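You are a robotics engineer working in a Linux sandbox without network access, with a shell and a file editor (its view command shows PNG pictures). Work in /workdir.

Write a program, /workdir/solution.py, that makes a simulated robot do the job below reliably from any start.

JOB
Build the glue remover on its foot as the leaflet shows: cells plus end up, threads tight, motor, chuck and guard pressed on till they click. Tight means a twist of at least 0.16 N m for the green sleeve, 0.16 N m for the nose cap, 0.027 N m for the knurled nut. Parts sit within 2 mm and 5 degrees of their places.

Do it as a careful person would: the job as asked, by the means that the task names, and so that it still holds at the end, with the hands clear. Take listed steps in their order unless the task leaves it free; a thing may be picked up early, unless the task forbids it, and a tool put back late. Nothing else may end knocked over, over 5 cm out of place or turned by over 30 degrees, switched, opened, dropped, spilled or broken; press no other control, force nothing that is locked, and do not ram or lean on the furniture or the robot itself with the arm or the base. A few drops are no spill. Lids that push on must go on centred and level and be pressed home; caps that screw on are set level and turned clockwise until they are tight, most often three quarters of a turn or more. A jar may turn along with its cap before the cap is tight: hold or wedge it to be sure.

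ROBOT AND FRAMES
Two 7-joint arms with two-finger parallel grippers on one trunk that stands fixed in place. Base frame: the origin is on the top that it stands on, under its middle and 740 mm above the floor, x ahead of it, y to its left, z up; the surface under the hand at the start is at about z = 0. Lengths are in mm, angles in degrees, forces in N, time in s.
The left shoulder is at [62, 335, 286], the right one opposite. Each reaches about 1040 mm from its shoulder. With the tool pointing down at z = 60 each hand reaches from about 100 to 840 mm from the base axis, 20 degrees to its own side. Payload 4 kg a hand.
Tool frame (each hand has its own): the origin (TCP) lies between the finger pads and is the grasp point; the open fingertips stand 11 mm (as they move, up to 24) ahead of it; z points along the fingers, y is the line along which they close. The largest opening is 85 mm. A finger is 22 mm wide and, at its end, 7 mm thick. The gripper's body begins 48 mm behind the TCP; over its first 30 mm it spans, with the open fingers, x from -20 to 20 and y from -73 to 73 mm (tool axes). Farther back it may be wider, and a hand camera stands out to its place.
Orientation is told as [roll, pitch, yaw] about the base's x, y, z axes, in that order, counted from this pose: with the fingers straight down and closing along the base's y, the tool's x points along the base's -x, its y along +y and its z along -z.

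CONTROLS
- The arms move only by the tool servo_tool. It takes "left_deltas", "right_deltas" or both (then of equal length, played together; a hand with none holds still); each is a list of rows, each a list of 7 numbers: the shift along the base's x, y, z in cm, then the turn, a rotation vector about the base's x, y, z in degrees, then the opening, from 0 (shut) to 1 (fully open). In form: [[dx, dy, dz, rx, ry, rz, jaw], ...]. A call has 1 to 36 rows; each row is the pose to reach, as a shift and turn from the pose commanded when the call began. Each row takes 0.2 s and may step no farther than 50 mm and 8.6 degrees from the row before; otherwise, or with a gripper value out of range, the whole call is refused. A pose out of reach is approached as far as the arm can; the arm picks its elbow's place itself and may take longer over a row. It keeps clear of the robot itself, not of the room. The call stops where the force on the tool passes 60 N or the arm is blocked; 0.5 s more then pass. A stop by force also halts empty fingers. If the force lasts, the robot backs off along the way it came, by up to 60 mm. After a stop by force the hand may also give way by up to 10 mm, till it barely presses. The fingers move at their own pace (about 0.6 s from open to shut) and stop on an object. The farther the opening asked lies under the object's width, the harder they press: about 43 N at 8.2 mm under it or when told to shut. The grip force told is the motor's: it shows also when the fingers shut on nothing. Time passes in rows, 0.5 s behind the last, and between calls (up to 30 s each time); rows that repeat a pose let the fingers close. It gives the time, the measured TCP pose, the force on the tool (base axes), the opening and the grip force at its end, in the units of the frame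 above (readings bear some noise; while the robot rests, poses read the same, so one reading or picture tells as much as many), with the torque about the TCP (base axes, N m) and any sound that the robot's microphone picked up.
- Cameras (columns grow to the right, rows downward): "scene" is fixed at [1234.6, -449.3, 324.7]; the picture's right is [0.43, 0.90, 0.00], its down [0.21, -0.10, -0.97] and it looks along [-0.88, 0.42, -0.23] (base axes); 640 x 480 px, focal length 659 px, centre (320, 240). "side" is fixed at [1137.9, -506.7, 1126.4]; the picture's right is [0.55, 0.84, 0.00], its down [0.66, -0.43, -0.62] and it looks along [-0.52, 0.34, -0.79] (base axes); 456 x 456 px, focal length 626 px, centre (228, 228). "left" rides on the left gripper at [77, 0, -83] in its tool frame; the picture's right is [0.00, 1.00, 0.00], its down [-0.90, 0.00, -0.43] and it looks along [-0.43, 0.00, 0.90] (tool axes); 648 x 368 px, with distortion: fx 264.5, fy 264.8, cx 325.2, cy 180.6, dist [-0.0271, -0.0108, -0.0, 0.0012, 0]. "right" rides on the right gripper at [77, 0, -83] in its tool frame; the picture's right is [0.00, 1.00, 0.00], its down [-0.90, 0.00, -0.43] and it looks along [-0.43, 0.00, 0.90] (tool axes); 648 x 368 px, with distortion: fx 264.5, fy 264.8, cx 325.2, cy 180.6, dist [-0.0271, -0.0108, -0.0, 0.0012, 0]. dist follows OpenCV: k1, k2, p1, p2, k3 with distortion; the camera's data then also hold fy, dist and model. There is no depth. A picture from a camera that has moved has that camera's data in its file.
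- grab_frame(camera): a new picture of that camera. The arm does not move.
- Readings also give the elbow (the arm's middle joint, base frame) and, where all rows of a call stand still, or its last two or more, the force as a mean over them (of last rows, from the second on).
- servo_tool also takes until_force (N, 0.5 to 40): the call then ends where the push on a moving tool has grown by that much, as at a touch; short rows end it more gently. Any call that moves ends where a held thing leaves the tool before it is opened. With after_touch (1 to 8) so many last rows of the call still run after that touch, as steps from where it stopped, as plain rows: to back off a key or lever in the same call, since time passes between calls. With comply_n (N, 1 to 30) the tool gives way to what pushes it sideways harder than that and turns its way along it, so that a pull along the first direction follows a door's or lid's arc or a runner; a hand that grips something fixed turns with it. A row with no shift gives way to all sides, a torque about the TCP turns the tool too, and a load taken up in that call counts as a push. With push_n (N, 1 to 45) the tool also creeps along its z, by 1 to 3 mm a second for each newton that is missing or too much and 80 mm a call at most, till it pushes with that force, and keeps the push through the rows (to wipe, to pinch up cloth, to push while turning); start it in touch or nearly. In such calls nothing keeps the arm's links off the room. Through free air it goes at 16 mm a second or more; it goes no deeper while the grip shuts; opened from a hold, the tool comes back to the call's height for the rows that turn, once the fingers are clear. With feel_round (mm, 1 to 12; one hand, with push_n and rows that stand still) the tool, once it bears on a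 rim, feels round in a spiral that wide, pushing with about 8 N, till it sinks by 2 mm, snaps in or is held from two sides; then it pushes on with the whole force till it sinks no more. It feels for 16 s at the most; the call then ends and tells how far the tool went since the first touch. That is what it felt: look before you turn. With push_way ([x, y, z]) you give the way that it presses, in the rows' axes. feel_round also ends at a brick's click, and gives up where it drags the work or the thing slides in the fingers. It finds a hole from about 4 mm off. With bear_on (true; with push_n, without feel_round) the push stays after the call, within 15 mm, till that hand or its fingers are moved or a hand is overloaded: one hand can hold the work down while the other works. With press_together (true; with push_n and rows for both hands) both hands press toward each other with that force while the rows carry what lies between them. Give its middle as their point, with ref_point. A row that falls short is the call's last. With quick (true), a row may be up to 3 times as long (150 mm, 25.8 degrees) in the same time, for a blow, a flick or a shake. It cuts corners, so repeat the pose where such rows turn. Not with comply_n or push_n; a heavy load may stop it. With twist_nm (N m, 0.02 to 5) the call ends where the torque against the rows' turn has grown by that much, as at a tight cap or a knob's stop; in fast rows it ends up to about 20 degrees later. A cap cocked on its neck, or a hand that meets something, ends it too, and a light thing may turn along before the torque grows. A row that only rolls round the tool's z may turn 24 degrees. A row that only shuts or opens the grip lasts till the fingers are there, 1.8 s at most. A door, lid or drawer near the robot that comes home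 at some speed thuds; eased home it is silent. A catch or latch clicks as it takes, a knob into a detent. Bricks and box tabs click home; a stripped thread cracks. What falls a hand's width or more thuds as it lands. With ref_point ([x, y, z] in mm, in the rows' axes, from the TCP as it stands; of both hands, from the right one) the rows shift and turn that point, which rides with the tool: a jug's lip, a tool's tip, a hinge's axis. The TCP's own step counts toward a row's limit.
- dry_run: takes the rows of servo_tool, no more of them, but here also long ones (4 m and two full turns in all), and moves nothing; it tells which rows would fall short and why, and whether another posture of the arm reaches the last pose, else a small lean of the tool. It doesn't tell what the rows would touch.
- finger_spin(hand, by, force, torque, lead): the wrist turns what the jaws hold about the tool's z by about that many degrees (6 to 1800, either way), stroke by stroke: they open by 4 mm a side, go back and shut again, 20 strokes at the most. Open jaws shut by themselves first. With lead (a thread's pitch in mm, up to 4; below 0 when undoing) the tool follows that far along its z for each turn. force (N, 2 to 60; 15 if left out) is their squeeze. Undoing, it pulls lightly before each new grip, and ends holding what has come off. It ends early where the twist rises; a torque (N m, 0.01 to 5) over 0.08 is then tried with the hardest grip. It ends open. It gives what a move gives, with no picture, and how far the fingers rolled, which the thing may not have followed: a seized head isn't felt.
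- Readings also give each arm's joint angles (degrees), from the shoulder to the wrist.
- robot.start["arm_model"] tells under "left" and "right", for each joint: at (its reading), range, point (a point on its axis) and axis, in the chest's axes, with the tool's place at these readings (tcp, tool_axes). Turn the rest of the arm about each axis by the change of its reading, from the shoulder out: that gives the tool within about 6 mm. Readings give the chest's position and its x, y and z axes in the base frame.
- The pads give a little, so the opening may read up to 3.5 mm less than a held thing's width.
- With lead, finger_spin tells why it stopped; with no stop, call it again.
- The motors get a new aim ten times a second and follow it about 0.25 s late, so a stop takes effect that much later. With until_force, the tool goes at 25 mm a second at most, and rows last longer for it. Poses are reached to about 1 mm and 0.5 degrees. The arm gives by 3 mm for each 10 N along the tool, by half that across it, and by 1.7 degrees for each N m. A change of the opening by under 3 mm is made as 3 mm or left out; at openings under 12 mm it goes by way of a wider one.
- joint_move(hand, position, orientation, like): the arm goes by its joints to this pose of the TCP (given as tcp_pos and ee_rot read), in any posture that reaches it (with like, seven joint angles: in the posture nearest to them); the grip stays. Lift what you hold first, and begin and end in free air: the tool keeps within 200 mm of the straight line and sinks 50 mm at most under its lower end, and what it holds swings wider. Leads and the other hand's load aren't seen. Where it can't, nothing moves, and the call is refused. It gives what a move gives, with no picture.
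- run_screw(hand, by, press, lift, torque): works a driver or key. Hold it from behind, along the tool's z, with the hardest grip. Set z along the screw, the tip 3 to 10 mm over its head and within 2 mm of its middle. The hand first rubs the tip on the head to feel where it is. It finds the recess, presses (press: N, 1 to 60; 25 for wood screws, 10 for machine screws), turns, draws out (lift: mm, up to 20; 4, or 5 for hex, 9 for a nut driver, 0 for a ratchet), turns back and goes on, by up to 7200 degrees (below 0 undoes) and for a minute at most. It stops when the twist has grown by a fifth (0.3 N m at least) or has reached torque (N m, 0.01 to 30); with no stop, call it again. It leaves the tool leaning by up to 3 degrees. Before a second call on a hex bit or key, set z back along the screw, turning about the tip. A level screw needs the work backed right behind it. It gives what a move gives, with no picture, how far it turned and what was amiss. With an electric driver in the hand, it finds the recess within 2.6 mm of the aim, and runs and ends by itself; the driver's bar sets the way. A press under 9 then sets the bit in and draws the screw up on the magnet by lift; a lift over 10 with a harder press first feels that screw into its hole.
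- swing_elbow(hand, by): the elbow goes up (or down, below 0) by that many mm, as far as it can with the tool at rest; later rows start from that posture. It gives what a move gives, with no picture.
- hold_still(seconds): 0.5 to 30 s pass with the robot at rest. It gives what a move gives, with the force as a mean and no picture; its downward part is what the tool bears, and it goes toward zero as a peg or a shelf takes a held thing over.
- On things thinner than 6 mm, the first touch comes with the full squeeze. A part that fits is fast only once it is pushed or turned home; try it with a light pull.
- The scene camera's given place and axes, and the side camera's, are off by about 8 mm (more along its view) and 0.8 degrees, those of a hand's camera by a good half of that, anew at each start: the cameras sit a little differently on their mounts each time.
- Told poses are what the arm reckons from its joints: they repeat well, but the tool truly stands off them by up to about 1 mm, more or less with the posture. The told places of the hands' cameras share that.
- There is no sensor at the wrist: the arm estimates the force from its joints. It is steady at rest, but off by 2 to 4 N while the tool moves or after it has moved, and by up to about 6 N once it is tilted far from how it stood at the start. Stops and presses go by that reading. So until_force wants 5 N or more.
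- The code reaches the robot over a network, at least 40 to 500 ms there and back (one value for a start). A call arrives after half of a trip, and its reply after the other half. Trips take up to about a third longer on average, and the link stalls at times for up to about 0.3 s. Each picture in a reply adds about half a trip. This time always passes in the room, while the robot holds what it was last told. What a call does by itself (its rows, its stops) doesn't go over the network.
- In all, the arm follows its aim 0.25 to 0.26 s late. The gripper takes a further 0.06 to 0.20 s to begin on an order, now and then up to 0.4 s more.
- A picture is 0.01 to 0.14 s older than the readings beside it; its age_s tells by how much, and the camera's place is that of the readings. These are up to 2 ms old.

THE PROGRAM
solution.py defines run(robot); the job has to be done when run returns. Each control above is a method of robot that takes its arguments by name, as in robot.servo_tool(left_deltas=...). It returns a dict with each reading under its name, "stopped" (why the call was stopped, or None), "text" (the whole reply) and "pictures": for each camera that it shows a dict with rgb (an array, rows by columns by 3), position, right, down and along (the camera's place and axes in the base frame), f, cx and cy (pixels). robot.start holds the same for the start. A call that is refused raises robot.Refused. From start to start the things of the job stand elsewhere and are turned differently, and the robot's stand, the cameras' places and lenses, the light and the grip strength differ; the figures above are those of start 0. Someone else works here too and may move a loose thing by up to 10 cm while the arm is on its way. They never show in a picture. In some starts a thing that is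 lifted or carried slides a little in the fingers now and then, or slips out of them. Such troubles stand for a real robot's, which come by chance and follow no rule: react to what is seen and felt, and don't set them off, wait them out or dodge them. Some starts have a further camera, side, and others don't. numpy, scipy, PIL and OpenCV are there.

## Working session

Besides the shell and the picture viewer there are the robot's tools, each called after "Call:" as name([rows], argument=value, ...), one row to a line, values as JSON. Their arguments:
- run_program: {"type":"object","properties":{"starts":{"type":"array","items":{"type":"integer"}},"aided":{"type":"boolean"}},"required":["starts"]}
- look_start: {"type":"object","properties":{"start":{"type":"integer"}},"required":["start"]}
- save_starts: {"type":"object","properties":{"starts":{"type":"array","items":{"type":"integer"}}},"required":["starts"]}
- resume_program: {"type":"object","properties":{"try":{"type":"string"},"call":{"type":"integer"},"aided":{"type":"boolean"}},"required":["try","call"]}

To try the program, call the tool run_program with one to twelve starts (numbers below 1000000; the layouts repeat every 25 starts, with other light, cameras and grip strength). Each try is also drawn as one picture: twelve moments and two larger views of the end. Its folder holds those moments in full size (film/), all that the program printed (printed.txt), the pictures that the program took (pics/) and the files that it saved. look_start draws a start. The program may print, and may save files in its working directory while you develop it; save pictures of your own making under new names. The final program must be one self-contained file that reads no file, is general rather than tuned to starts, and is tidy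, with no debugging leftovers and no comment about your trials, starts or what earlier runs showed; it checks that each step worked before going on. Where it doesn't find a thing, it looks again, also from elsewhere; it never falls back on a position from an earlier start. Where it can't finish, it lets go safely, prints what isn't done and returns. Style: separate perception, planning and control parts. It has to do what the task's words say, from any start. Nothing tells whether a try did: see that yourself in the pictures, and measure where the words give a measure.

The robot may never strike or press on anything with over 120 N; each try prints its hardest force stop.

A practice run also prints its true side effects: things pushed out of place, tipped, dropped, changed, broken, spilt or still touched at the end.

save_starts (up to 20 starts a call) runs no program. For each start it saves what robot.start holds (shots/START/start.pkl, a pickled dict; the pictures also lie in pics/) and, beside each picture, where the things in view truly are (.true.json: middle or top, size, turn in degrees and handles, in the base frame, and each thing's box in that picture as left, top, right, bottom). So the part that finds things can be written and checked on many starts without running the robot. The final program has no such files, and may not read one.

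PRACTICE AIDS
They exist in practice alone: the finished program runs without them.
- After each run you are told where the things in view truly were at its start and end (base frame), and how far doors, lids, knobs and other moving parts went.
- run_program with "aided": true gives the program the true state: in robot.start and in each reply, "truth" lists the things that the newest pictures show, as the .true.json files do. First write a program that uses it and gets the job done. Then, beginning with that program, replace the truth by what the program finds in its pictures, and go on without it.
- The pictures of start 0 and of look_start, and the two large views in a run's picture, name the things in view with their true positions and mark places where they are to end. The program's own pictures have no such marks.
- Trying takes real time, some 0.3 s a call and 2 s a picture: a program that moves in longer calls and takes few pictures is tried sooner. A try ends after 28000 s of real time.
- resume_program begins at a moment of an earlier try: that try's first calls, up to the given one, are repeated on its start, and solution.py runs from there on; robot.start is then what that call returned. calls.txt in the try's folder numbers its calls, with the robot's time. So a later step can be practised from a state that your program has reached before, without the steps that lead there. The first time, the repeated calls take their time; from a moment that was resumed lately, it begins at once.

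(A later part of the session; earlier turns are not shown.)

```bash
cd /workdir && cat src/85_handling.py
```

```text
# ======================================================================================
# Control: taking, placing and fastening parts
# ======================================================================================

class Fitter:
    """Handles one part at a time with the crew's working arm."""

    def __init__(self, crew):
        self.crew, self.scene = crew, crew.scene
        self.part = self.held = self.carry = self.origin = None
        self.clicked, self.turned = set(), dict.fromkeys(PARTS, 0.0)
        self.misses, self.slid = 0, np.zeros(3)

    @property
    def arm(self):
        return self.crew.arm

    @property
    def load(self):
        return np.r_[self.held(self.part.shape.middle), self.part.shape.reach]

    @property
    def leeway(self):
        """The room that the hand is to have at a part. It varies with the misses, so that they aren't repeated."""
        return 0.6 + 1.5 * (self.misses % 3)

    def _grips(self, width):
        return max(width - 4.0, 1.0) < self.arm.width < width + 2.0

    def _approach(self, tool):
        """Move down to a pose in free air."""
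        stopped = self.arm.move(tool, step=5, until_force=9)
        if stopped and norm(self.arm.pose.p - tool.p) > 3:
            raise Setback("the hand was stopped on its way down: %s" % stopped)

    def take(self, part, carry):
        """Pick a part up as planned, and learn how it sits in the fingers."""
        arm, scene = self.crew.use(carry.side), self.scene
        self.crew.go([carry.above])
        arm.grip(carry.opening[0])
        pose = scene.loose[part]
        others = scene.near(pose.p, part)
        self.misses += 1
        self._approach((pose @ carry.grasp).shifted(Z * 22))
        view, wobble = arm.look(), 1.0 * (part.stand is not None)
        freedom = [0.15 if part.slender else 1.0, 1.2, 0.2, wobble, 0, 1.0 * lies(pose)]
        pose = refine([view], part.shape, pose, freedom, level_axes(view.tool), others)
        if rating([view], part.shape, pose, others) < (0.05 if part.slender else 0.17):
            raise Setback("the %s is no longer where it was" % part.name)
        tool = pose @ carry.grasp
        if carry.opening[0] < carry.width + 10:
            arm.move(tool.shifted(Z * 18))
            arm.align(np.zeros(3), tool.p)
            tool = arm.aim.shifted(Z * (tool.p - arm.pose.p)[2])
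        if carry.by_touch:
            arm.move(tool.shifted(Z * 4), step=3, until_force=7)
            if not arm.sink(13, 0.8, 5) or arm.pose.p[2] > tool.p[2] + 3.5:
                raise Setback("the fingertips didn't come to rest beside the %s" % part.name)
            pose = pose.shifted(Z * (arm.pose.p[2] - fingertip(arm.width) + fingertip(carry.width) - tool.p[2]))
        elif arm.move(tool, step=3, until_force=7):
            if arm.pose.p[2] > tool.p[2] + 2.0:
                raise Setback("the fingers met something above the %s" % part.name)
            arm.move(arm.aim.shifted(Z * 0.7))
        width = arm.grip(0)
        if not self._grips(carry.width):
            arm.grip(carry.opening[0])
            raise Setback("the fingers shut to %.1f mm on the %s" % (width, part.name))
        self.part, self.carry, self.origin, self.misses = part, carry, pose, 0
        self.held = fit_gripped(arm.look(), part, pose, others)
        scene.forget(part)
        scene.ruled_out.clear()
        arm.move(arm.aim.shifted(Z * 8), step=2)
        arm.move(arm.aim.shifted(Z * (arm.chain.pose(carry.above).p - arm.aim.p)[2]), step=12)
        self._check_hold()

    def _check_hold(self, view=None):
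        """Make sure that the part is still in the fingers, and with a picture, where."""
        if self.arm.said("left the tool"):
            self.arm.grip(0)
        if not self._grips(self.carry.width):
            part, self.part = self.part, None
            self.scene.last_seen[part] = self.arm.pose(self.held(part.shape.middle))
            raise Setback("the %s slipped out of the fingers" % part.name)
        if view is not None:
            self.held = fit_held(view, self.part, self.held)

    def _let_go(self, opening):
        part, self.part = self.part, None
        self.arm.grip(opening)
        self.arm.move(self.arm.aim.shifted(Z * 30), step=6)
        return part

    def set_down(self, pose, over, opening):
        """Put the held part down at a pose, coming from the posture over."""
        arm, part = self.arm, self.part
        self.crew.go([over], self.load)
        self._check_hold(arm.look())
        self._approach((pose @ self.held.inv()).shifted(Z * 5))
        arm.sink(13, 1.0, 5)
        self._check_hold()
        placed = pose.shifted((arm.pose(self.held.p) - pose.p) * [1, 1, 0])
        self._let_go(opening)
        self.scene.loose[part] = placed

    def insert(self):
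        """Bring the held part to its seat, feel it in and let go."""
        arm, scene, part, carry, heights = self.arm, self.scene, self.part, self.carry, self.part.heights
        turned = upright((0, 0, 0), carry.goal.yaw - scene.seat(part, 0).yaw)
        top = scene.tower_top()
        self.crew.go([carry.over], self.load)
        arm.snapped = False
        for _ in range(4):
            self._check_hold()
            arm.move(scene.seat(part, top + 22) @ turned @ self.held.inv(), step=8, rest=1)
            view = arm.look()
            self._check_hold(view)
            error = scene.misplacement(view, others=[(part.shape, view.tool @ self.held)])
            seat = (scene.seat(part, heights.lodged) @ turned).shifted(error)
            if self.crew.obstacles(arm).hand_gap([seat.shifted(Z * 2 - error) @ self.held.inv()],
                                                 hand_boxes(carry.width, carry.width)) <= 0:
                raise Setback("the %s has slid too far in the fingers" % part.name)
            self._approach(seat.shifted(Z * (top + 4 - heights.lodged)) @ self.held.inv())
            if self._feel_in(seat):
                self._let_go(carry.opening[1])
                self._listen(part)
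                scene.built[part] = scene.seat(part, heights.lodged) @ turned
                return
        raise Setback("the %s doesn't go in" % part.name)

    def _feel_in(self, seat):
        """Lower the held part along its seat's axis, past whatever it catches on. Tells whether it got in."""
        arm, part, heights = self.arm, self.part, self.part.heights

        def height():
            self._check_hold()
            return arm.pose(self.held.p)[2] - seat.p[2] + heights.lodged

        if height() > heights.entry + 7:
            arm.align(self.held.p, seat.p)
            arm.sink(height() - heights.entry - 3, 4.0, 6)
        arm.align(self.held.p, seat.p)
        rest_force = arm.force[2]
        for _ in range(6):
            arm.sink(height() - heights.seat + 3, 1.0 if height() < heights.seat + 22 else 2.0, 6)
            touched = height()
            arm.push(rest_force + 8)
            if part.keyed and height() > max(heights.caught, touched - 1.5):
                about = arm.pose(self.held.p)
                arm.push(rest_force + 7, [arm.aim.turned(turn(Z * angle), about) for angle in (2, 4, 2, 0, -2, -4, -2, 0, 0)])
            if height() > max(heights.caught, touched - 1.5):
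                arm.push(rest_force + 9, feel_round=2.5)
            if height() < heights.caught:
                return True
            if height() > touched - 1.5:
                break
        arm.move(arm.aim.shifted(Z * (self.scene.tower_top() + 8 - height())), step=3)
        return False

    def slide_block(self, slide, grips):
        """Take the parts block by its sides and slide it. Tells whether an arm could get at it."""
        choice = plan_stand([tool for tool, _ in grips], 60, self.crew.workers(), 40)
        if choice is None:
            return False
        side, index, posture = choice
        arm, (tool, opening) = self.crew.use(side), grips[index]
        self.crew.go([posture])
        arm.grip(opening)
        self._approach(tool)
        if abs(arm.grip(0) - 2 * BLOCK.high[1]) < 4:
            arm.move(arm.aim.shifted(slide), step=2, until_force=12)
        moved = (arm.pose.p - tool.p) * [1, 1, 0]
        self.slid = self.slid + moved
        self.scene.move_block(self.scene.block.shifted(moved))
        arm.grip(opening)
        arm.move(arm.aim.shifted(Z * 40), step=8)
        return True

    def recover(self):
        """After a setback: put back what the hand holds, and clear the hand."""
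        if self.part is not None:
            try:
                self._check_hold()
                self.set_down(self.origin, self.carry.above, self.carry.opening[0])
            except Setback as setback:
                print("While putting a part back:", setback)
        if self.part is not None:
            self.arm.sink(400, 5.0, 6)
            self.scene.last_seen[self._let_go(self.carry.opening[0])] = self.arm.pose.p
        self.crew.rise()

    def _stand_at(self, poses, opening, elbow_room):
        """Bring the hand down to just over one of these upright poses at the tower. Gives that pose."""
        scene = self.scene
        choice = plan_stand(poses, scene.tower_top() + 55 - poses[0].p[2], self.crew.workers(), elbow_room)
        if choice is None:
            raise Setback("no arm reaches the tower from above")
        side, index, posture = choice
        on_foot = scene.foot.inv() @ poses[index]
        arm = self.crew.use(side)
        self.crew.go([posture])
        arm.grip(opening)
        tool = (scene.foot @ on_foot).shifted(scene.misplacement(arm.look()))
        self._approach(tool.shifted(Z * 5))
        arm.align(np.zeros(3), tool.p)
        return tool

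    def _stand_over(self, part, tips, width, opening, elbow_room):
        """Bring the upright hand to a built part, the fingertips at a height on it. Gives the tool's pose there."""
        p = self.scene.built[part](Z * tips) + Z * fingertip(width)
        return self._stand_at([Pose(p, turn(Z * yaw) @ TOOL_DOWN) for yaw in range(0, 360, 30)], opening, elbow_room)

    def click(self, part):
        """Press on a built part with the fingertips, ever harder, until it snaps in. Gives the last force."""
        height, opening = part.fastening
        tool = self._stand_over(part, height, opening, opening, 40)
        arm, path = self.arm, []
        arm.snapped, rest_force = False, arm.force[2]
        if not arm.sink(12, 1.0, 5) and not arm.snapped:
            raise Setback("the fingertips didn't meet the %s" % part.name)
        while not arm.snapped and arm.force[2] - rest_force < 50 and len(path) < 24:
            path.append(arm.aim)
            if arm.play([arm.aim.shifted((tool.p - arm.pose.p) * [0.7, 0.7, 0] - Z * 2.0)] * 3):
                break
        pressed = arm.force[2] - rest_force
        arm.play(path[::-2] + [tool.shifted(Z * lift) for lift in (4, 15, 30)])
        self._listen(part)
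        return pressed

    def _listen(self, part):
        if self.arm.snapped and isinstance(part.fastening, Click):
            self.clicked.add(part)

    def screw(self, part):
        """Run a built part down its thread and tighten it. Tells whether the torque was reached."""
        thread = part.fastening
        tool = self._stand_over(part, thread.tips, 2 * part.radius, 2 * part.radius + 12, 90)
        arm, stops = self.arm, 0
        arm.sink(arm.pose.p[2] - tool.p[2], 2.0, 8)
        for _ in range(6):
            rolled, tight = arm.spin(540, thread)
            self.turned[part] += rolled
            stops = stops + 1 if tight else 0
            if stops == 2:
                break
        arm.move(arm.aim.shifted(Z * 30), step=6)
        return stops == 2

    def unscrew(self, part):
        """Back a part off a thread on which it has jammed, and set it level on the thread's start."""
        thread = part.fastening
        tool = self._stand_over(part, thread.tips, 2 * part.radius, 2 * part.radius + 12, 90)
        arm = self.arm
        arm.sink(arm.pose.p[2] - tool.p[2], 2.0, 8)
        arm.spin(-min(self.turned[part] + 120, 1200), thread._replace(torque=3 * thread.torque))
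        self.turned[part] = 0.0
        arm.grip(0)
        arm.push(arm.force[2] + 6)
        arm.grip(2 * part.radius + 12)
        arm.move(arm.aim.shifted(Z * 30), step=6)

    def square_up(self):
        """Centre the loose stack on the cells between the fingers, from two sides, and press it down."""
        scene, width = self.scene, 2 * NAMED["contact bridge"].radius
        p = scene.foot(Z * (max(51.0, scene.tower_top() - 62) + fingertip(width)))
        for yaws in ((0, 180), (90, 270)):
            tool = self._stand_at([Pose(p, turn(Z * (scene.foot.yaw + yaw)) @ TOOL_DOWN) for yaw in yaws], Arm.OPEN, 40)
            arm = self.arm
            arm.move(tool, step=3, until_force=8)
            for opening in (64, 52, 0):
                arm.grip(opening)
            about = arm.aim.p
            arm.push(arm.force[2] + 7, [arm.aim.turned(turn(Z * angle), about) for angle in (0, 3, 0, -3, 0, 0, 0)])
            arm.grip(width + 14)
            arm.move(arm.aim.shifted(Z * 30), step=6)
```

```bash
cd /workdir && cat src/90_job.py src/50_kinematics.py
```

```text
# ======================================================================================
# The job
# ======================================================================================

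class Job:
    """Builds the parts in their order, and checks each before going on."""

    SETBACKS_IN_A_ROW, SETBACKS_IN_ALL = 15, 60
    TOWER_ROOM = 92.0
    STACK = PARTS[2:6]

    def __init__(self, robot):
        self.robot, self.done, self.setbacks, self.in_doubt = robot, [], 0, False
        self.crew = Crew(robot)
        self.scene, self.fitter = self.crew.scene, Fitter(self.crew)

    def attempt(self, step, *arguments):
        """Repeat a step until it passes without a setback."""
        for _ in range(min(self.SETBACKS_IN_A_ROW, self.SETBACKS_IN_ALL - self.setbacks)):
            try:
                return step(*arguments)
            except (Setback, self.robot.Refused) as setback:
                print("Setback:", setback)
                self.setbacks, self.in_doubt = self.setbacks + 1, True
                self.fitter.recover()
        raise Setback("too many setbacks")

    def work(self):
        self.attempt(self.crew.use, self.crew.main.side)
        self.attempt(self.crew.survey)
        self.attempt(self.clear_round_foot)
        while len(self.done) < len(PARTS):
            self.attempt(self.build_next)

    def build_next(self):
        if self.in_doubt:
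            self.review()
        part = PARTS[len(self.done)]
        if part not in self.scene.built:
            self.place(part)
            if not self.lodged(part):
                raise Setback("the %s doesn't sit right" % part.name)
        if isinstance(part.fastening, Click):
            self.click_home(part)
        elif isinstance(part.fastening, Thread):
            self.screw_tight(part)
        self.done.append(part)

    # ---- moving parts

    def clear_round_foot(self):
        """Move late parts away from the foot, where the growing tower would keep the hand from them."""
        def crowds(part):
            return part in self.scene.loose and not part.stand \
                and norm((self.scene.loose[part](part.shape.middle) - self.scene.foot.p)[:2]) < self.TOWER_ROOM

        for part in PARTS[PARTS.index(NAMED["motor"]):]:
            if crowds(part) and self.crew.examine(part) and crowds(part):
                self.move_aside(part)

    def move_aside(self, part):
        carry = plan_set_down(self.scene, part, self.crew.workers(part), self.fitter.leeway)
        if carry is not None:
            self.fitter.take(part, carry)
            self.fitter.set_down(carry.goal, carry.over, carry.opening[1])
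        return carry is not None

    def place(self, part):
        """Bring a part to its seat, by way of handier spots if need be."""
        for detours in range(6):
            self.crew.find(part)
            carry, to_seat = plan_toward_seat(self.scene, part, self.crew.workers(part), self.fitter.leeway,
                                              detours == 0 and not part.stand)
            if carry is None:
                self.make_room(part)
                continue
            self.fitter.take(part, carry)
            if to_seat:
                return self.fitter.insert()
            self.fitter.set_down(carry.goal, carry.over, carry.opening[1])
        raise Setback("the %s can't be brought to its seat" % part.name)

    def make_room(self, part):
        """Move the parts block or the nearest loose neighbour away from a part."""
        plan = self.scene.block and plan_block_slide(self.scene, part, self.crew.workers(part), self.fitter.slid)
        if plan and self.fitter.slide_block(*plan):
            return
        centre = self.scene.loose[part](part.shape.middle)
        gaps = {other: norm(pose(other.shape.points) - centre).min() - part.shape.reach
                for other, pose in self.scene.loose.items() if other is not part and not other.stand}
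        for other in sorted(gaps, key=gaps.get):
            if gaps[other] < 40 and self.crew.examine(other) and self.move_aside(other):
                return
        self.fitter.misses += 1
        raise Setback("there is no way to take hold of the %s" % part.name)

    # ---- checking and fastening

    def sits(self, part, height, margin):
        """Look whether a built part is level and centred, and at most a margin over this height."""
        if part not in self.scene.built or not self.crew.inspect(part):
            return False
        pose, seat = self.scene.built[part], self.scene.foot @ Pose([part.offset, 0, height])
        if pose.p[2] > seat.p[2] + margin or norm((pose.p - seat.p)[:2]) > (3.2 if part.slender else 2.4) \
                or slope_of(pose) > (2.4 if part.radius > 12 else 4.8):
            return False
        self.scene.built[part] = Pose([*pose.p[:2], seat.p[2]], pose.R)
        return True

    def lodged(self, part):
        heights = part.heights
        if part.fastening:
            return self.sits(part, heights.lodged, max(heights.caught + 0.7 - heights.lodged, 2.0))
        return self.sits(part, heights.seat, 1.6 if part.flat else 3.0)

    def fixed(self, part):
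        """Whether a part has clicked in or is on its thread, so that it must not be pulled at."""
        return part in self.fitter.clicked or self.fitter.turned[part] > 0

    def click_home(self, part):
        pressed = 0.0 if part in self.fitter.clicked else self.fitter.click(part)
        margin = 2.5 if part in self.fitter.clicked else 1.0 if pressed > 45 else 0.0
        if not self.sits(part, part.heights.seat, margin):
            raise Setback("the %s hasn't clicked home" % part.name)

    def screw_tight(self, part):
        tight = self.fitter.screw(part)
        run_down = self.fitter.turned[part] > 750
        if tight and self.sits(part, part.heights.seat, 2.6 if run_down else 1.3):
            return
        if tight and not run_down and part in self.scene.built:
            self.fitter.unscrew(part)
        raise Setback("the %s isn't screwed down tight" % part.name)

    def review(self):
        """After a setback: check the tower from the top down, and take off what doesn't sit right."""
        scene, part = self.scene, PARTS[len(self.done)]
        at_tower = part not in scene.loose and norm((scene.last_seen.get(part, np.zeros(3)) - scene.foot.p)[:2]) < 45
        if part in scene.built or at_tower or self.fixed(part):
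            if self.verify(part):
                self.in_doubt = False
                return
        elif part in scene.loose and scene.on_tower(part, scene.loose[part]):
            self.take_off(part)
        while self.done and self.exposed(self.done[-1]) and not self.verify(self.done[-1]):
            pass
        self.in_doubt = False

    def exposed(self, part):
        """Whether a part on top of the tower could have been knocked off its seat."""
        return part.fastening is None or part in self.STACK

    def verify(self, part):
        """Whether the topmost part sits right, or can be made to. If not, it is taken off the tower."""
        scene = self.scene
        for squared in (False, True):
            scene.built.setdefault(part, scene.seat(part, part.heights.lodged))
            if self.lodged(part):
                return True
            if squared or part not in self.STACK or not (part in self.done or part in scene.built):
                break
            scene.built.setdefault(part, scene.seat(part, part.heights.lodged))
            self.fitter.square_up()
        if self.fixed(part):
            raise Setback("the %s is fastened but out of line" % part.name)
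        if part in self.done:
            self.done.remove(part)
        if part in scene.built:
            scene.loose[part] = scene.built.pop(part)
        self.take_off(part)
        return False

    def take_off(self, part):
        self.crew.find(part)
        if self.scene.on_tower(part, self.scene.loose[part]) and not self.move_aside(part):
            raise Setback("the %s can't be taken off the tower" % part.name)

    def stand_clear(self):
        self.fitter.recover()
        self.crew.arm.grip(Arm.OPEN)
        self.crew.park(self.crew.arm)


def run(robot):
    job = None
    try:
        job = Job(robot)
        job.work()
    except (Setback, robot.Refused) as setback:
        print("Giving up:", setback)
    if job is not None:
        try:
            job.stand_clear()
        except (Setback, robot.Refused) as setback:
            print("The arm could not be parked:", setback)
    left = PARTS[len(job.done) if job else 0:]
    print("Not built: " + ", ".join(part.name for part in left) if left else "The glue remover is built.")
# ======================================================================================
# Planning: the arms' kinematics and what they have to keep clear of
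# ======================================================================================

def zyz_angles(R, branch):
    """Euler angles z, y, z of each matrix; the middle one has the sign of branch."""
    return np.degrees([np.arctan2(branch * R[:, 1, 2], branch * R[:, 0, 2]),
                       branch * np.arccos(R[:, 2, 2].clip(-1, 1)),
                       np.arctan2(branch * R[:, 2, 1], -branch * R[:, 2, 0])]).T


def stacked(poses):
    return np.array([pose.p for pose in poses]), np.array([pose.R for pose in poses])


class Chain:
    """Kinematics of one arm. All methods work on many postures at once."""

    HAND_BALLS = np.array([[0, 0, -260, 44], [0, 0, -210, 42], [0, 0, -160, 42], [0, 0, -115, 44], [0, 0, -80, 46],
                           [74, 0, -97, 32], [58, 22, -154, 34], [58, -22, -154, 34], [-42, 0, -92, 30],
                           [0, 52, -75, 30], [0, -52, -75, 30], [0, 54, -38, 28], [0, -54, -38, 28],
                           [0, 46, -2, 20], [0, -46, -2, 20], [0, 0, 5, 24]], float)
    LINK_BALLS = [(1, 3, share, radius) for share, radius in ((0.2, 62), (0.4, 52), (0.6, 52), (0.8, 60), (1, 68))] \
        + [(3, 5, share, radius) for share, radius in ((0.25, 58), (0.5, 48), (0.75, 48), (1, 54))]

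    def __init__(self, start, side):
        model = start["arm_model"][side]
        chest = Pose(start["chest position"], np.array(start["chest axes"]).T)
        self.at = np.array(model["at"], float)
        self.low, self.high = np.array(model["range"], float).T
        self.points, self.axes = chest(model["point"]), unit(np.array(model["axis"]) @ chest.R.T)
        self.tool = chest @ Pose(model["tcp"], Rotation.from_matrix(np.array(model["tool_axes"]).T).as_matrix())
        p, R, joints, axes = self.forward(np.zeros(7))
        self.straight_tool, self.sense = R[0], np.sign(axes[0, :, 1] + axes[0, :, 2])
        self.shoulder = np.array([*joints[0, 0, :2], joints[0, 1, 2]])
        self.upper, self.fore, self.hand = np.diff([*joints[0, [1, 3, 5], 2], p[0, 2]])
        self.base = np.array([[*self.shoulder[:2], z, r] for z, r in ((40, 54), (110, 54), (190, 56), (280, 66))])
        self.radii = np.array([ball[3] for ball in self.LINK_BALLS] + list(self.HAND_BALLS[:, 3]))

    def forward(self, q):
        """The tool's place and axes, and a point on each joint and its axis."""
        q = np.atleast_2d(q)
        R, shift, joints, axes = np.tile(np.eye(3), (len(q), 1, 1)), np.zeros((len(q), 3)), [], []
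        for j in range(7):
            joints.append(R @ self.points[j] + shift)
            axes.append(R @ self.axes[j])
            R = R @ turns_about(self.axes[j], q[:, j] - self.at[j])
            shift = joints[-1] - R @ self.points[j]
        return R @ self.tool.p + shift, R @ self.tool.R, np.stack(joints, 1), np.stack(axes, 1)

    def pose(self, q):
        p, R, _, _ = self.forward(q)
        return Pose(p[0], R[0])

    def balls(self, q):
        """Centres of the balls that cover the links and the hand."""
        p, R, joints, _ = self.forward(q)
        links = [joints[:, a] + share * (joints[:, b] - joints[:, a]) for a, b, share, _ in self.LINK_BALLS]
        return np.concatenate([np.stack(links, 1), p[:, None] + self.HAND_BALLS[:, :3] @ R.transpose(0, 2, 1)], 1)

    def solve(self, p, R, q, steps=6):
        """Move postures the least that brings the tool to the poses; also tells which got there."""
        q = np.array(np.atleast_2d(q), float)
        for step in range(steps + 1):
            at, axes_at, joints, axes = self.forward(q)
            error = np.hstack([(p - at) / 300, Rotation.from_matrix(R @ axes_at.transpose(0, 2, 1)).as_rotvec()])
            if step < steps:
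                J = np.concatenate([np.cross(axes, at[:, None] - joints) / 300, axes], 2)
                move = (J @ np.linalg.solve(J.transpose(0, 2, 1) @ J + 3e-4 * np.eye(6), error[..., None]))[..., 0]
                q += np.degrees(move * np.minimum(1, 0.35 / np.abs(move).max(1, keepdims=True).clip(1e-9)))
        return q, norm(error) < 1.0 / 300

    def slack(self, q):
        """Degrees from each posture to the nearest end of a joint; a stretched elbow is an end."""
        return np.minimum(np.minimum(q - self.low, self.high - q).min(-1), q[..., 3] - 14)

    def postures(self, poses, swivels=(0, -20, 20, -40, 40, -62, 62, -85, 85)):
        """All postures for these tool poses, as (index of the pose, joint angles)."""
        p, R = stacked(poses)
        line = p - R[:, :, 2] * self.hand - self.shoulder
        span = norm(line)
        near = np.flatnonzero((span < self.upper + self.fore - 3) & (span > 235))
        index, swivel = np.repeat(near, len(swivels)), np.radians(np.tile(swivels, len(near)))[:, None]
        if not len(index):
            return index, np.zeros((0, 7))
        along, span = unit(line[index]), span[index, None]
        lift = np.arccos((self.upper ** 2 + span ** 2 - self.fore ** 2) / (2 * self.upper * span))
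        up = unit(Z - along * along[:, 2:] + 1e-6)
        upper = along * np.cos(lift) + (up * np.cos(swivel) + np.cross(along, up) * np.sin(swivel)) * np.sin(lift)
        fore = unit(line[index] - upper * self.upper)
        hinge = unit(np.cross(upper, fore))
        shoulder = np.stack([np.cross(hinge, upper), hinge, upper], -1)
        elbow = np.degrees(np.arccos((upper * fore).sum(1).clip(-1, 1)))
        wrist = (shoulder @ turns_about(Y, elbow)).transpose(0, 2, 1) @ R[index] @ self.straight_tool.T
        q = np.vstack([np.c_[zyz_angles(shoulder, a), elbow, zyz_angles(wrist, b)] for a in (1, -1) for b in (1, -1)])
        index, q = np.tile(index, 4), q * self.sense
        keep = (self.slack(q) > -3) & (np.abs(q[:, 0]) < 135) & (np.abs(q[:, 2]) < 140)
        if not keep.any():
            return index[keep], q[keep]
        index = index[keep]
        q, reached = self.solve(p[index], R[index], q[keep], 3)
        keep = reached & (self.slack(q) > 2)
        return index[keep], q[keep]

    def awkwardness(self, q):
        """A cost for postures: joints near their ends, a low elbow, a wrist bent the other way."""
        room = np.minimum(q - self.low, self.high - q)
        elbow = self.forward(q)[2][:, 3]
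        return (np.maximum(0, 1 - room / [30, 20, 30, 18, 35, 20, 35]) ** 2).sum(1) * 2 \
            + np.maximum(0, 620 - elbow[:, 2]) / 400 + np.abs(q[:, 2]) / 200 + np.abs(q[:, 4]) / 300 \
            + 0.3 * (q[:, 5] < 0) + np.maximum(0, 35 - q[:, 3]) / 30


def hand_boxes(width, opening):
    """Boxes (lower and upper corners) round a hand whose fingers move between two widths."""
    tip, short, inner, outer = fingertip(width), fingertip(opening), width / 2, opening / 2
    half = [[[-11, inner, short - 38], [11, outer + 7.5, tip]],
            [[-7.5, inner + 6, short - 38], [7.5, outer + 14, tip - 7]],
            [[-20, inner - 4, short - 58], [20, outer + 34, tip - 35]],
            [[-23, 0, -98], [23, max(outer + 35, 69), -44]]]
    boxes = half + [[[a[0], -b[1], a[2]], [b[0], -a[1], b[2]]] for a, b in half]
    return np.array(boxes + [[[-44, -48, -310], [44, 48, -56]], [[30, -24, -127], [106, 24, -67]],
                             [[-65, -23, -120], [-30, 23, -64]], [[30, -52, -175], [95, 52, -133]]], float)


def box_gap(boxes, points):
    """Distance from the nearest of the points to the nearest of the boxes."""
    if not len(points):
        return np.inf
    return float(norm(np.maximum(np.maximum(boxes[:, None, 0] - points, points - boxes[:, None, 1]), 0)).min())


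def box_corners(boxes):
    return np.concatenate([boxes[:, pick, [0, 1, 2]] for pick in itertools.product((0, 1), repeat=3)])


class Obstacles:
    """The table, walls, the mast, the other arm and the things, as one arm has to avoid them."""

    MAST = np.array([[0, 0, 30, 56], [-15, 0, 105, 72]] + [[-25 - 13.5 * k, 0, 140 + 63 * k, 42] for k in range(13)])

    def __init__(self, chain, walls, other_balls, points):
        self.chain, self.walls, self.points = chain, walls, np.reshape(points, (-1, 3))
        self.fixed = np.vstack([self.MAST, other_balls])
        self.tree = cKDTree(self.points) if len(self.points) else None

    def arm_gap(self, q, with_hand=True, load=None):
        """Clearance of each posture. Without the hand, its nearness to table and things is left to
        hand_gap. load is a held thing, as a ball (x, y, z, r) in the tool frame."""
        chain, links = self.chain, len(self.chain.LINK_BALLS)
        centres, radii = chain.balls(q), chain.radii
        if load is not None:
            p, R, _, _ = chain.forward(q)
            centres, radii = np.concatenate([centres, (p + R @ load[:3])[:, None]], 1), np.r_[radii, load[3]]
        gaps = (norm(centres[:, :, None] - self.fixed[:, :3]) - self.fixed[:, 3]).min(2) - radii
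        for normal, offset in self.walls:
            gaps = np.minimum(gaps, offset - centres @ normal - radii)
        own = np.concatenate([np.broadcast_to(chain.base[:, :3], (len(centres), 4, 3)), centres[:, :3]], 1)
        own_gaps = (norm(centres[:, :, None] - own[:, None]) - np.r_[chain.base[:, 3], radii[:3]]).min(2) - radii
        gaps[:, links - 1:] = np.minimum(gaps, own_gaps)[:, links - 1:]
        count = len(radii) if with_hand else links + 2
        near = centres[:, :count, 2]
        if self.tree is not None:
            near = np.minimum(near, self.tree.query(centres[:, :count], distance_upper_bound=140)[0])
        gaps[:, :count] = np.minimum(gaps[:, :count], near - radii[:count])
        return gaps.min(1)

    def hand_gap(self, poses, boxes):
        """The least clearance, up to 5 mm, between the things and the hand's boxes at these tool poses."""
        gap, corners = 5.0, box_corners(boxes)
        for pose in poses:
            if pose(corners)[:, 2].min() < MAT_TOP - 0.1:
                return 0.0
            local = pose.local(self.points[self.points[:, 2] > pose(corners)[:, 2].min() - 5])
            gap = min(gap, box_gap(boxes, local[((local > corners.min(0) - 5) & (local < corners.max(0) + 5)).all(1)]))
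            if gap == 0:
                break
        return gap

    def route(self, start, goal, load=None):
        """Postures that lead from start to goal in straight, free joint moves, or None."""
        ends = self.arm_gap(np.array([start, goal]), load=load)

        def free(a, b):
            q = np.linspace(a, b, int(np.abs(b - a).max() / 2.5) + 2)
            needed = np.minimum(28.0, np.minimum(ends[0] - 3 + 0.6 * norm(q - start), ends[1] - 3 + 0.6 * norm(q - goal)))
            return bool((self.arm_gap(q, load=load) > needed).all())

        if free(start, goal):
            return [goal]
        random = np.random.default_rng(0)
        trees = [[[start]], [[goal]]]
        for spread in np.linspace(12, 70, 24):
            vias = start + random.uniform(0, 1, (60, 1)) * (goal - start) + random.normal(0, spread, (60, 7))
            vias = vias[self.chain.slack(vias) > 3]
            vias = vias[self.arm_gap(vias, load=load) > 35] if len(vias) else vias
            for via in sorted(vias, key=lambda v: norm(v - start) + norm(v - goal))[:8]:
                joined = []
                for tree in trees:
                    paths = sorted(tree, key=lambda path: norm(path[-1] - via) + 40 * len(path))[:3]
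                    path = next((path for path in paths if free(path[-1], via)), None)
                    joined.append(path)
                    if path:
                        tree.append(path + [via])
                if all(joined):
                    return joined[0][1:] + [via] + joined[1][::-1]
        return None
```

```bash
cd /workdir && cat tools/p1.py; echo ------; cat tools/dev.py; echo ------; cat tools/b.sh tools/build.py; echo -----; cat exp/chaos.py; ls exp runs | tr '\n' ' '
```

```text
exec(open('tools/dev.py').read())
from lay import things
import json
FEET=json.load(open('tools/feet.json'))
def true_scene(i):
    T=things(i);L=[t for t in T if t['name']=='leaflet'][0];f=FEET[str(i%25)]
    S=scene_of(upright([f[0]+2,f[1]-3,.3],f[2]),upright([*L['centre'][:2],0],L['yaw']));S.ruled_out=[]
    for t in T:
        if t['name']=='parts block': S.block=tpose(t)[1].shifted(Z*.3)
        elif t['name']!='leaflet':
            p=NM[t['name']];p=PARTS[0] if p is PARTS[1] and PARTS[0] not in S.loose else p;S.loose[p]=tpose(t)[1].shifted(Z*.3)
    return S
def workers_of(S,s,but,main=None):
    ch=[Chain(s,h) for h in('left','right')];pk=[parking_posture(c,S.walls()) for c in ch]
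    pts=np.vstack([po(sh.points) for sh,po in S.things(but)])
    n,o=S.walls()[0];m=max((0,1),key=lambda k:min(o-n@ch[k].shoulder,400)-abs(norm((S.foot.p-ch[k].shoulder)[:2])-470))
    return [Worker('LR'[k],Obstacles(ch[k],S.walls(),balls_of(ch[1-k],pk[1-k]),pts),pk[k],2.0*(k!=m)) for k in(m,1-m)]
if __name__=='__main__':
  for i in eval(sys.argv[1]):
    S=true_scene(i);s=start_of(i);out='%2d'%i;t0=time.time()
    for p in PARTS[5:]:
        if p in S.loose and not p.stand and norm((S.loose[p](p.shape.middle)-S.foot.p)[:2])<92:
            c=plan_set_down(S,p,workers_of(S,s,p));out+=' [%s %s]'%(p.name.split()[-1][:3],c and '%s%.1f'%(c.side,c.cost))
            if c: S.loose[p]=c.goal
    for p in PARTS:
        if p in S.loose:
            out+=' %s '%p.name.split()[-1][:3]
            for k in range(3):
                W=workers_of(S,s,p);c,fin=plan_toward_seat(S,p,W,k==0)
                out+=('%s%.0f%s%s:%.1f'%(c.side,angle_between(-c.grasp.axis,Z),'f'*int(c.grasp.R[2,0]<-.01),'e'*int(abs(c.width-2*p.radius)>.1),c.cost) if c else '---')
                if fin or not c: break
                S.loose[p]=c.goal;out+='>'
        S.forget(p);S.built[p]=S.seat(p,p.heights.seat)
    print(out,round(time.time()-t0),flush=True)
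------
import sys,time;sys.path.insert(0,'/workdir/tools')
from rl import *
import build
open('/tmp/devsrc.py','w').write(build.source())
exec(compile(build.source(),'/tmp/devsrc.py','exec'))
M0=Pose([0.52,5.79,4.9],turn([-0.21,0.13,-0.13]))
def tool_of(o,h): return Pose(o[h+'_tcp_pos'],Rotation.from_euler('xyz',o[h+'_ee_rot'],degrees=True).as_matrix()@TOOL_DOWN)
def views_of(n,h='right',mount=M0):
    V=[];last=None
    for k,name,kw,o,dt in load(n):
        if h+'_tcp_pos' in o: last=o
        if k and h in o['pictures']:
            v=View(o['pictures'][h],mount,tool_of(last,h),last[h+'_grip_width']);v.call=k;v.truth=o.get('truth');V.append(v)
    return V
def draw(v,items,centre=None,half=None,px=380,gam=.75,label='',others=()):
    if centre is None: centre=items[0][1](items[0][0].middle)
    half=half or items[0][0].reach*1.25
    c=v.project(np.array(centre,float));s=px/2/(half*v.scale(centre))
    A=np.array([[s,0,px/2-s*c[0]],[0,s,px/2-s*c[1]]])
    im=cv2.warpAffine(v.rgb,A,(px,px),flags=cv2.INTER_CUBIC);im=(255*(im.clip(0,255)/255)**gam).astype(np.uint8)[...,::-1].copy()
    for sh,po in items:
        _,u,n,w=outline_in(v,sh,po,others)
        for a in u@A[:,:2].T+A[:,2]: cv2.circle(im,(int(a[0]*16),int(a[1]*16)),14,(0,0,255),-1,cv2.LINE_AA,4)
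    cv2.putText(im,label,(3,14),0,.45,(0,255,255),1);return im
def save(ims,cols,f='/workdir/v/a.png'):
    ims=list(ims)
    while len(ims)%cols: ims.append(ims[0]*0)
    cv2.imwrite(f,np.vstack([np.hstack(ims[i:i+cols]) for i in range(0,len(ims),cols)]))
def lie(shape,c,yaw):
    R=turn(Z*yaw)@turn(Y*90);return Pose(np.array(c,float)-R@shape.middle,R)
SH={'purple cell':'CELL','contact bridge':'BRIDGE','round board':'BOARD','motor cup':'CUP','steel rod':'ROD','silver motor':'MOTOR','green sleeve':'SLEEVE','nose cap':'CAP','brass chuck':'CHUCK','knurled nut':'NUT','rod guard':'GUARD','parts block':'BLOCK'}
def true_pose(t):
    s=globals()[SH[t['name']]]
    if t['tilt']>45: return s,lie(s,t['centre'],t['yaw']-(90 if t['name']=='rod guard' else 0))
    return s,upright([*t['centre'][:2],t['foot_top_z'][0]],t['yaw'])
def start_of(i):
    import pickle;return pickle.load(open(f'/workdir/shots/{i}/start.pkl','rb'))
def start_views(s):
    return {c:View(p,None,*((tool_of(s,c),85.) if c in('left','right') else ())) for c,p in s['pictures'].items()}
def all_views(n,mounts={}):
    """hand views of a run, with .call .truth .side"""
    L=load(n);s=L[0][3];V=[];last={h:s for h in('left','right')}
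    mat={h:mat_tint(s['pictures'][h]['rgb']) for h in last};cam={h:tool_of(s,h).inv()@View(s['pictures'][h]).told for h in last}
    for k,name,kw,o,dt in L[1:]:
        for h in last:
            if h+'_tcp_pos' in o: last[h]=o
            if h in o['pictures']:
                v=View(o['pictures'][h],mounts.get(h),None,last[h][h+'_grip_width'],mat[h]);v.tool=v.told@cam[h].inv();v.call=k;v.truth=o.get('truth');v.side=h;V.append(v)
    return V
def data(n):
    import pickle
    tags,m,leaf=pickle.load(open(rundir(n)+'/meta.pkl','rb'));tags=dict(tags);V=all_views(n,{h:Pose(*m[h][:2]) for h in m})
    for v in V: v.tag=tags.get(v.call,'cal')
    return V,Pose(*next(m[h][2] for h in m if m[h][2])),Pose(*leaf)
DATA=['29_3','29_17']+['30_%d'%i for i in(0,2,5,6,7,9,12,13,15,18,20)]
NM=dict(zip(['purple cell','purple cell','contact bridge','round board','motor cup','silver motor','green sleeve','nose cap','brass chuck','steel rod','knurled nut','rod guard'],PARTS))
def tpose(t):
    if t['name']=='parts block': return BLOCK,upright([*t['centre'][:2],0],t['yaw'])
    p=NM[t['name']];side=45<t['tilt']<135;z=t['centre'][2]-p.radius if side else t['foot_top_z'][0]
    z=0 if z<2 else PLATE_TOP if 12<z<15 else z
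    return p.shape,p.resting(SIDE if side else UP if t['tilt']<90 else DOWN,[*t['centre'][:2],z],t['yaw']-90*(t['name']=='rod guard' and side))
def remount(n):
    import pickle,json,os
    f=rundir(n)+'/meta.pkl';tags,m,leaf=pickle.load(open(f,'rb'));V=[v for v in all_views(n) if v.call not in dict(tags)]
    for h in m:
        if not m[h][2]: continue
        F=Pose(*m[h][2]);S=[]
        for v in V:
            if v.side==h: v.camera=v.told@Pose(*m[h][:2]);r,q=settle([v],FOOT,F,[4,4,4,1,1,1]);S+=[(v,*e) for e in screw_pixels(v,q)]
        a,b,e=solve_mount(S,F);print(n,h,len(S),a,rotvec(a.R),b,round(e,2));m[h]=(a.p,a.R,(b.p,b.R))
    pickle.dump((tags,m,leaf),open(f,'wb'))
def scene_of(F,Lf):
    S=Scene.__new__(Scene);S.foot,S.leaflet,S.block,S.loose,S.built,S.ruled_out,S.last_seen=F,Lf,None,{},{},[],{};S.posts=[(POST,Pose(p)) for p in([0,0,0],[60,330,0],[60,-330,0])];return S
exec(open('/workdir/exp/trace.py').read().split('def _pack')[1].join(['def _pack','']).split('_build_next =')[0])
def states(n):
    import pickle
    f=open(rundir(n)+'/states.pkl','rb');S=[]
    while True:
        try:S.append(pickle.load(f))
        except EOFError:return S
def job_at(n,call=1e9):
    """the saved job state at the last part start before this call"""
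    return _restore(None,[s for s in states(n) if s[0]<=call][-1][2])
def run_views(n):
    A=job_at(n).crew.arms;V={}
    for k,name,kw,o,dt in load(n):
        for h,a in A.items():
            if h+'_grip_width' in o: a.width=o[h+'_grip_width']
            if name=='grab_frame' and h in o['pictures']: v=V[k]=a.view_of(o['pictures'][h]);v.call,v.truth,v.side=k,o.get('truth'),h
    return V
def truth(v,name): return [t for t in v.truth or [] if name in t['name']]
------
#!/bin/sh
# dev build; with args RUN PARTINDEX [UNTIL] [NTH]: embeds the state saved there and prints the call to resume from
cd /workdir
if [ -n "$1" ]; then python3 - "$@" <<'PY'
import sys,pickle;sys.path.insert(0,'tools')
from rl import rundir
d=rundir(sys.argv[1]);f=open(d+'/states.pkl','rb');S=[]
while True:
    try:S.append(pickle.load(f))
    except EOFError:break
n,k,s=[e for e in S if e[1]==int(sys.argv[2])][int(sys.argv[4]) if len(sys.argv)>4 else 0]
open('/tmp/resume.py','w').write('RESUME=%r\n'%((n,s,int(sys.argv[3]) if len(sys.argv)>3 else 12),));print(d,'call',n)
PY
python3 tools/build.py /tmp/resume.py exp/log.py exp/trace.py $EXP
else python3 tools/build.py exp/log.py exp/trace.py $EXP; fi
import sys,glob
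# build.py [extra files...]: src + extras -> solution.py
def source(extra=()): return '\n\n\n'.join(open(f).read().strip('\n') for f in sorted(glob.glob('/workdir/src/*.py'))+list(extra))+'\n'
if __name__=='__main__':
    s=source(sys.argv[1:]);compile(s,'solution.py','exec');open('/workdir/solution.py','w').write(s);print(len(s.split('\n')),'lines')
-----
# practice only: lets parts fall, to exercise the recovery
_C = {'rng': None, 'count': {}}
_take = Fitter.take
def _chaos_take(f, part, carry):
    _take(f, part, carry)
    if _C['rng'] is None: _C['rng'] = np.random.default_rng(int(abs(f.scene.foot.p[0]) * 10) + 7 * int(abs(f.scene.foot.p[1])) + globals().get('SEED', 0))
    rng, n = _C['rng'], _C['count'].get(part, 0)
    if rng.random() > (0.42, 0.12, 0.0)[min(n, 2)]: return
    _C['count'][part] = n + 1
    a, u = f.arm, rng.random()
    mode = 'lift' if u < .35 else 'route' if u < .82 else 'over'
    if mode == 'route':
        route = f.crew.obstacles(a, parked=False).route(a.q, carry.over, f.load)
        if route is not None:
            way = [a.q, *route]; s = rng.uniform(.1, .95) * len(route); k = int(s)
            a.follow(way[1:k + 1] + [way[k] + (way[k + 1] - way[k]) * (s - k)])
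    elif mode == 'over':
        f.crew.go([carry.over], f.load)
    _note('CHAOS', part.name, mode, _fmt(f.scene.foot.inv() @ a.pose @ f.held))
    d = np.r_[rng.normal(size=2), 0] * 6
    a.play([a.aim.shifted(d * k) for k in (1, 2, 3, 3)], min(carry.width + 7, 85)); a.grip(0)
    f._check_hold()
Fitter.take = _chaos_take
exp: base.py chaos.py d1.py e1.py e10.py e11.py e12.py e13.py e14.py e15.py e16.py e2.py e3.py e4.py e5.py e6.py e7.py e8.py e9.py f1.py f2.py f3.py kin.py log.py trace.py x.py  runs: 003_start0 004_start0 005_start0 006_start0 007_start0 008_start0 009_start0 010_start0 011_start0 012_start0 013_start0 014_start0 015_start0 016_start0 017_start0 018_start0 019_start0 020_start0 021_start0 022_start0 023_start0 024_start0 025_start0 026_start0 027_start0 028_start0 029_start17 029_start3 030_start0 030_start12 030_start13 030_start15 030_start18 030_start2 030_start20 030_start24 030_start5 030_start6 030_start7 030_start9 031_start0 031_start2 031_start7 032_start1 032_start10 032_start11 032_start12 032_start13 032_start14 032_start3 032_start4 032_start5 032_start6 032_start8 032_start9 033_start1 034_start15 034_start16 034_start18 034_start19 034_start21 034_start23 035_start0 035_start12 035_start15 035_start7 036_start0 036_start7 037_start12 037_start14 037_start15 037_start16 037_start17 037_start18 037_start19 037_start2 037_start20 037_start21 037_start22 037_start8 038_start2 039_start22 039_start23 039_start24 039_start25 039_start26 039_start27 039_start28 039_start29 039_start30 039_start31 039_start32 039_start33 040_start27 041_start27 
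```

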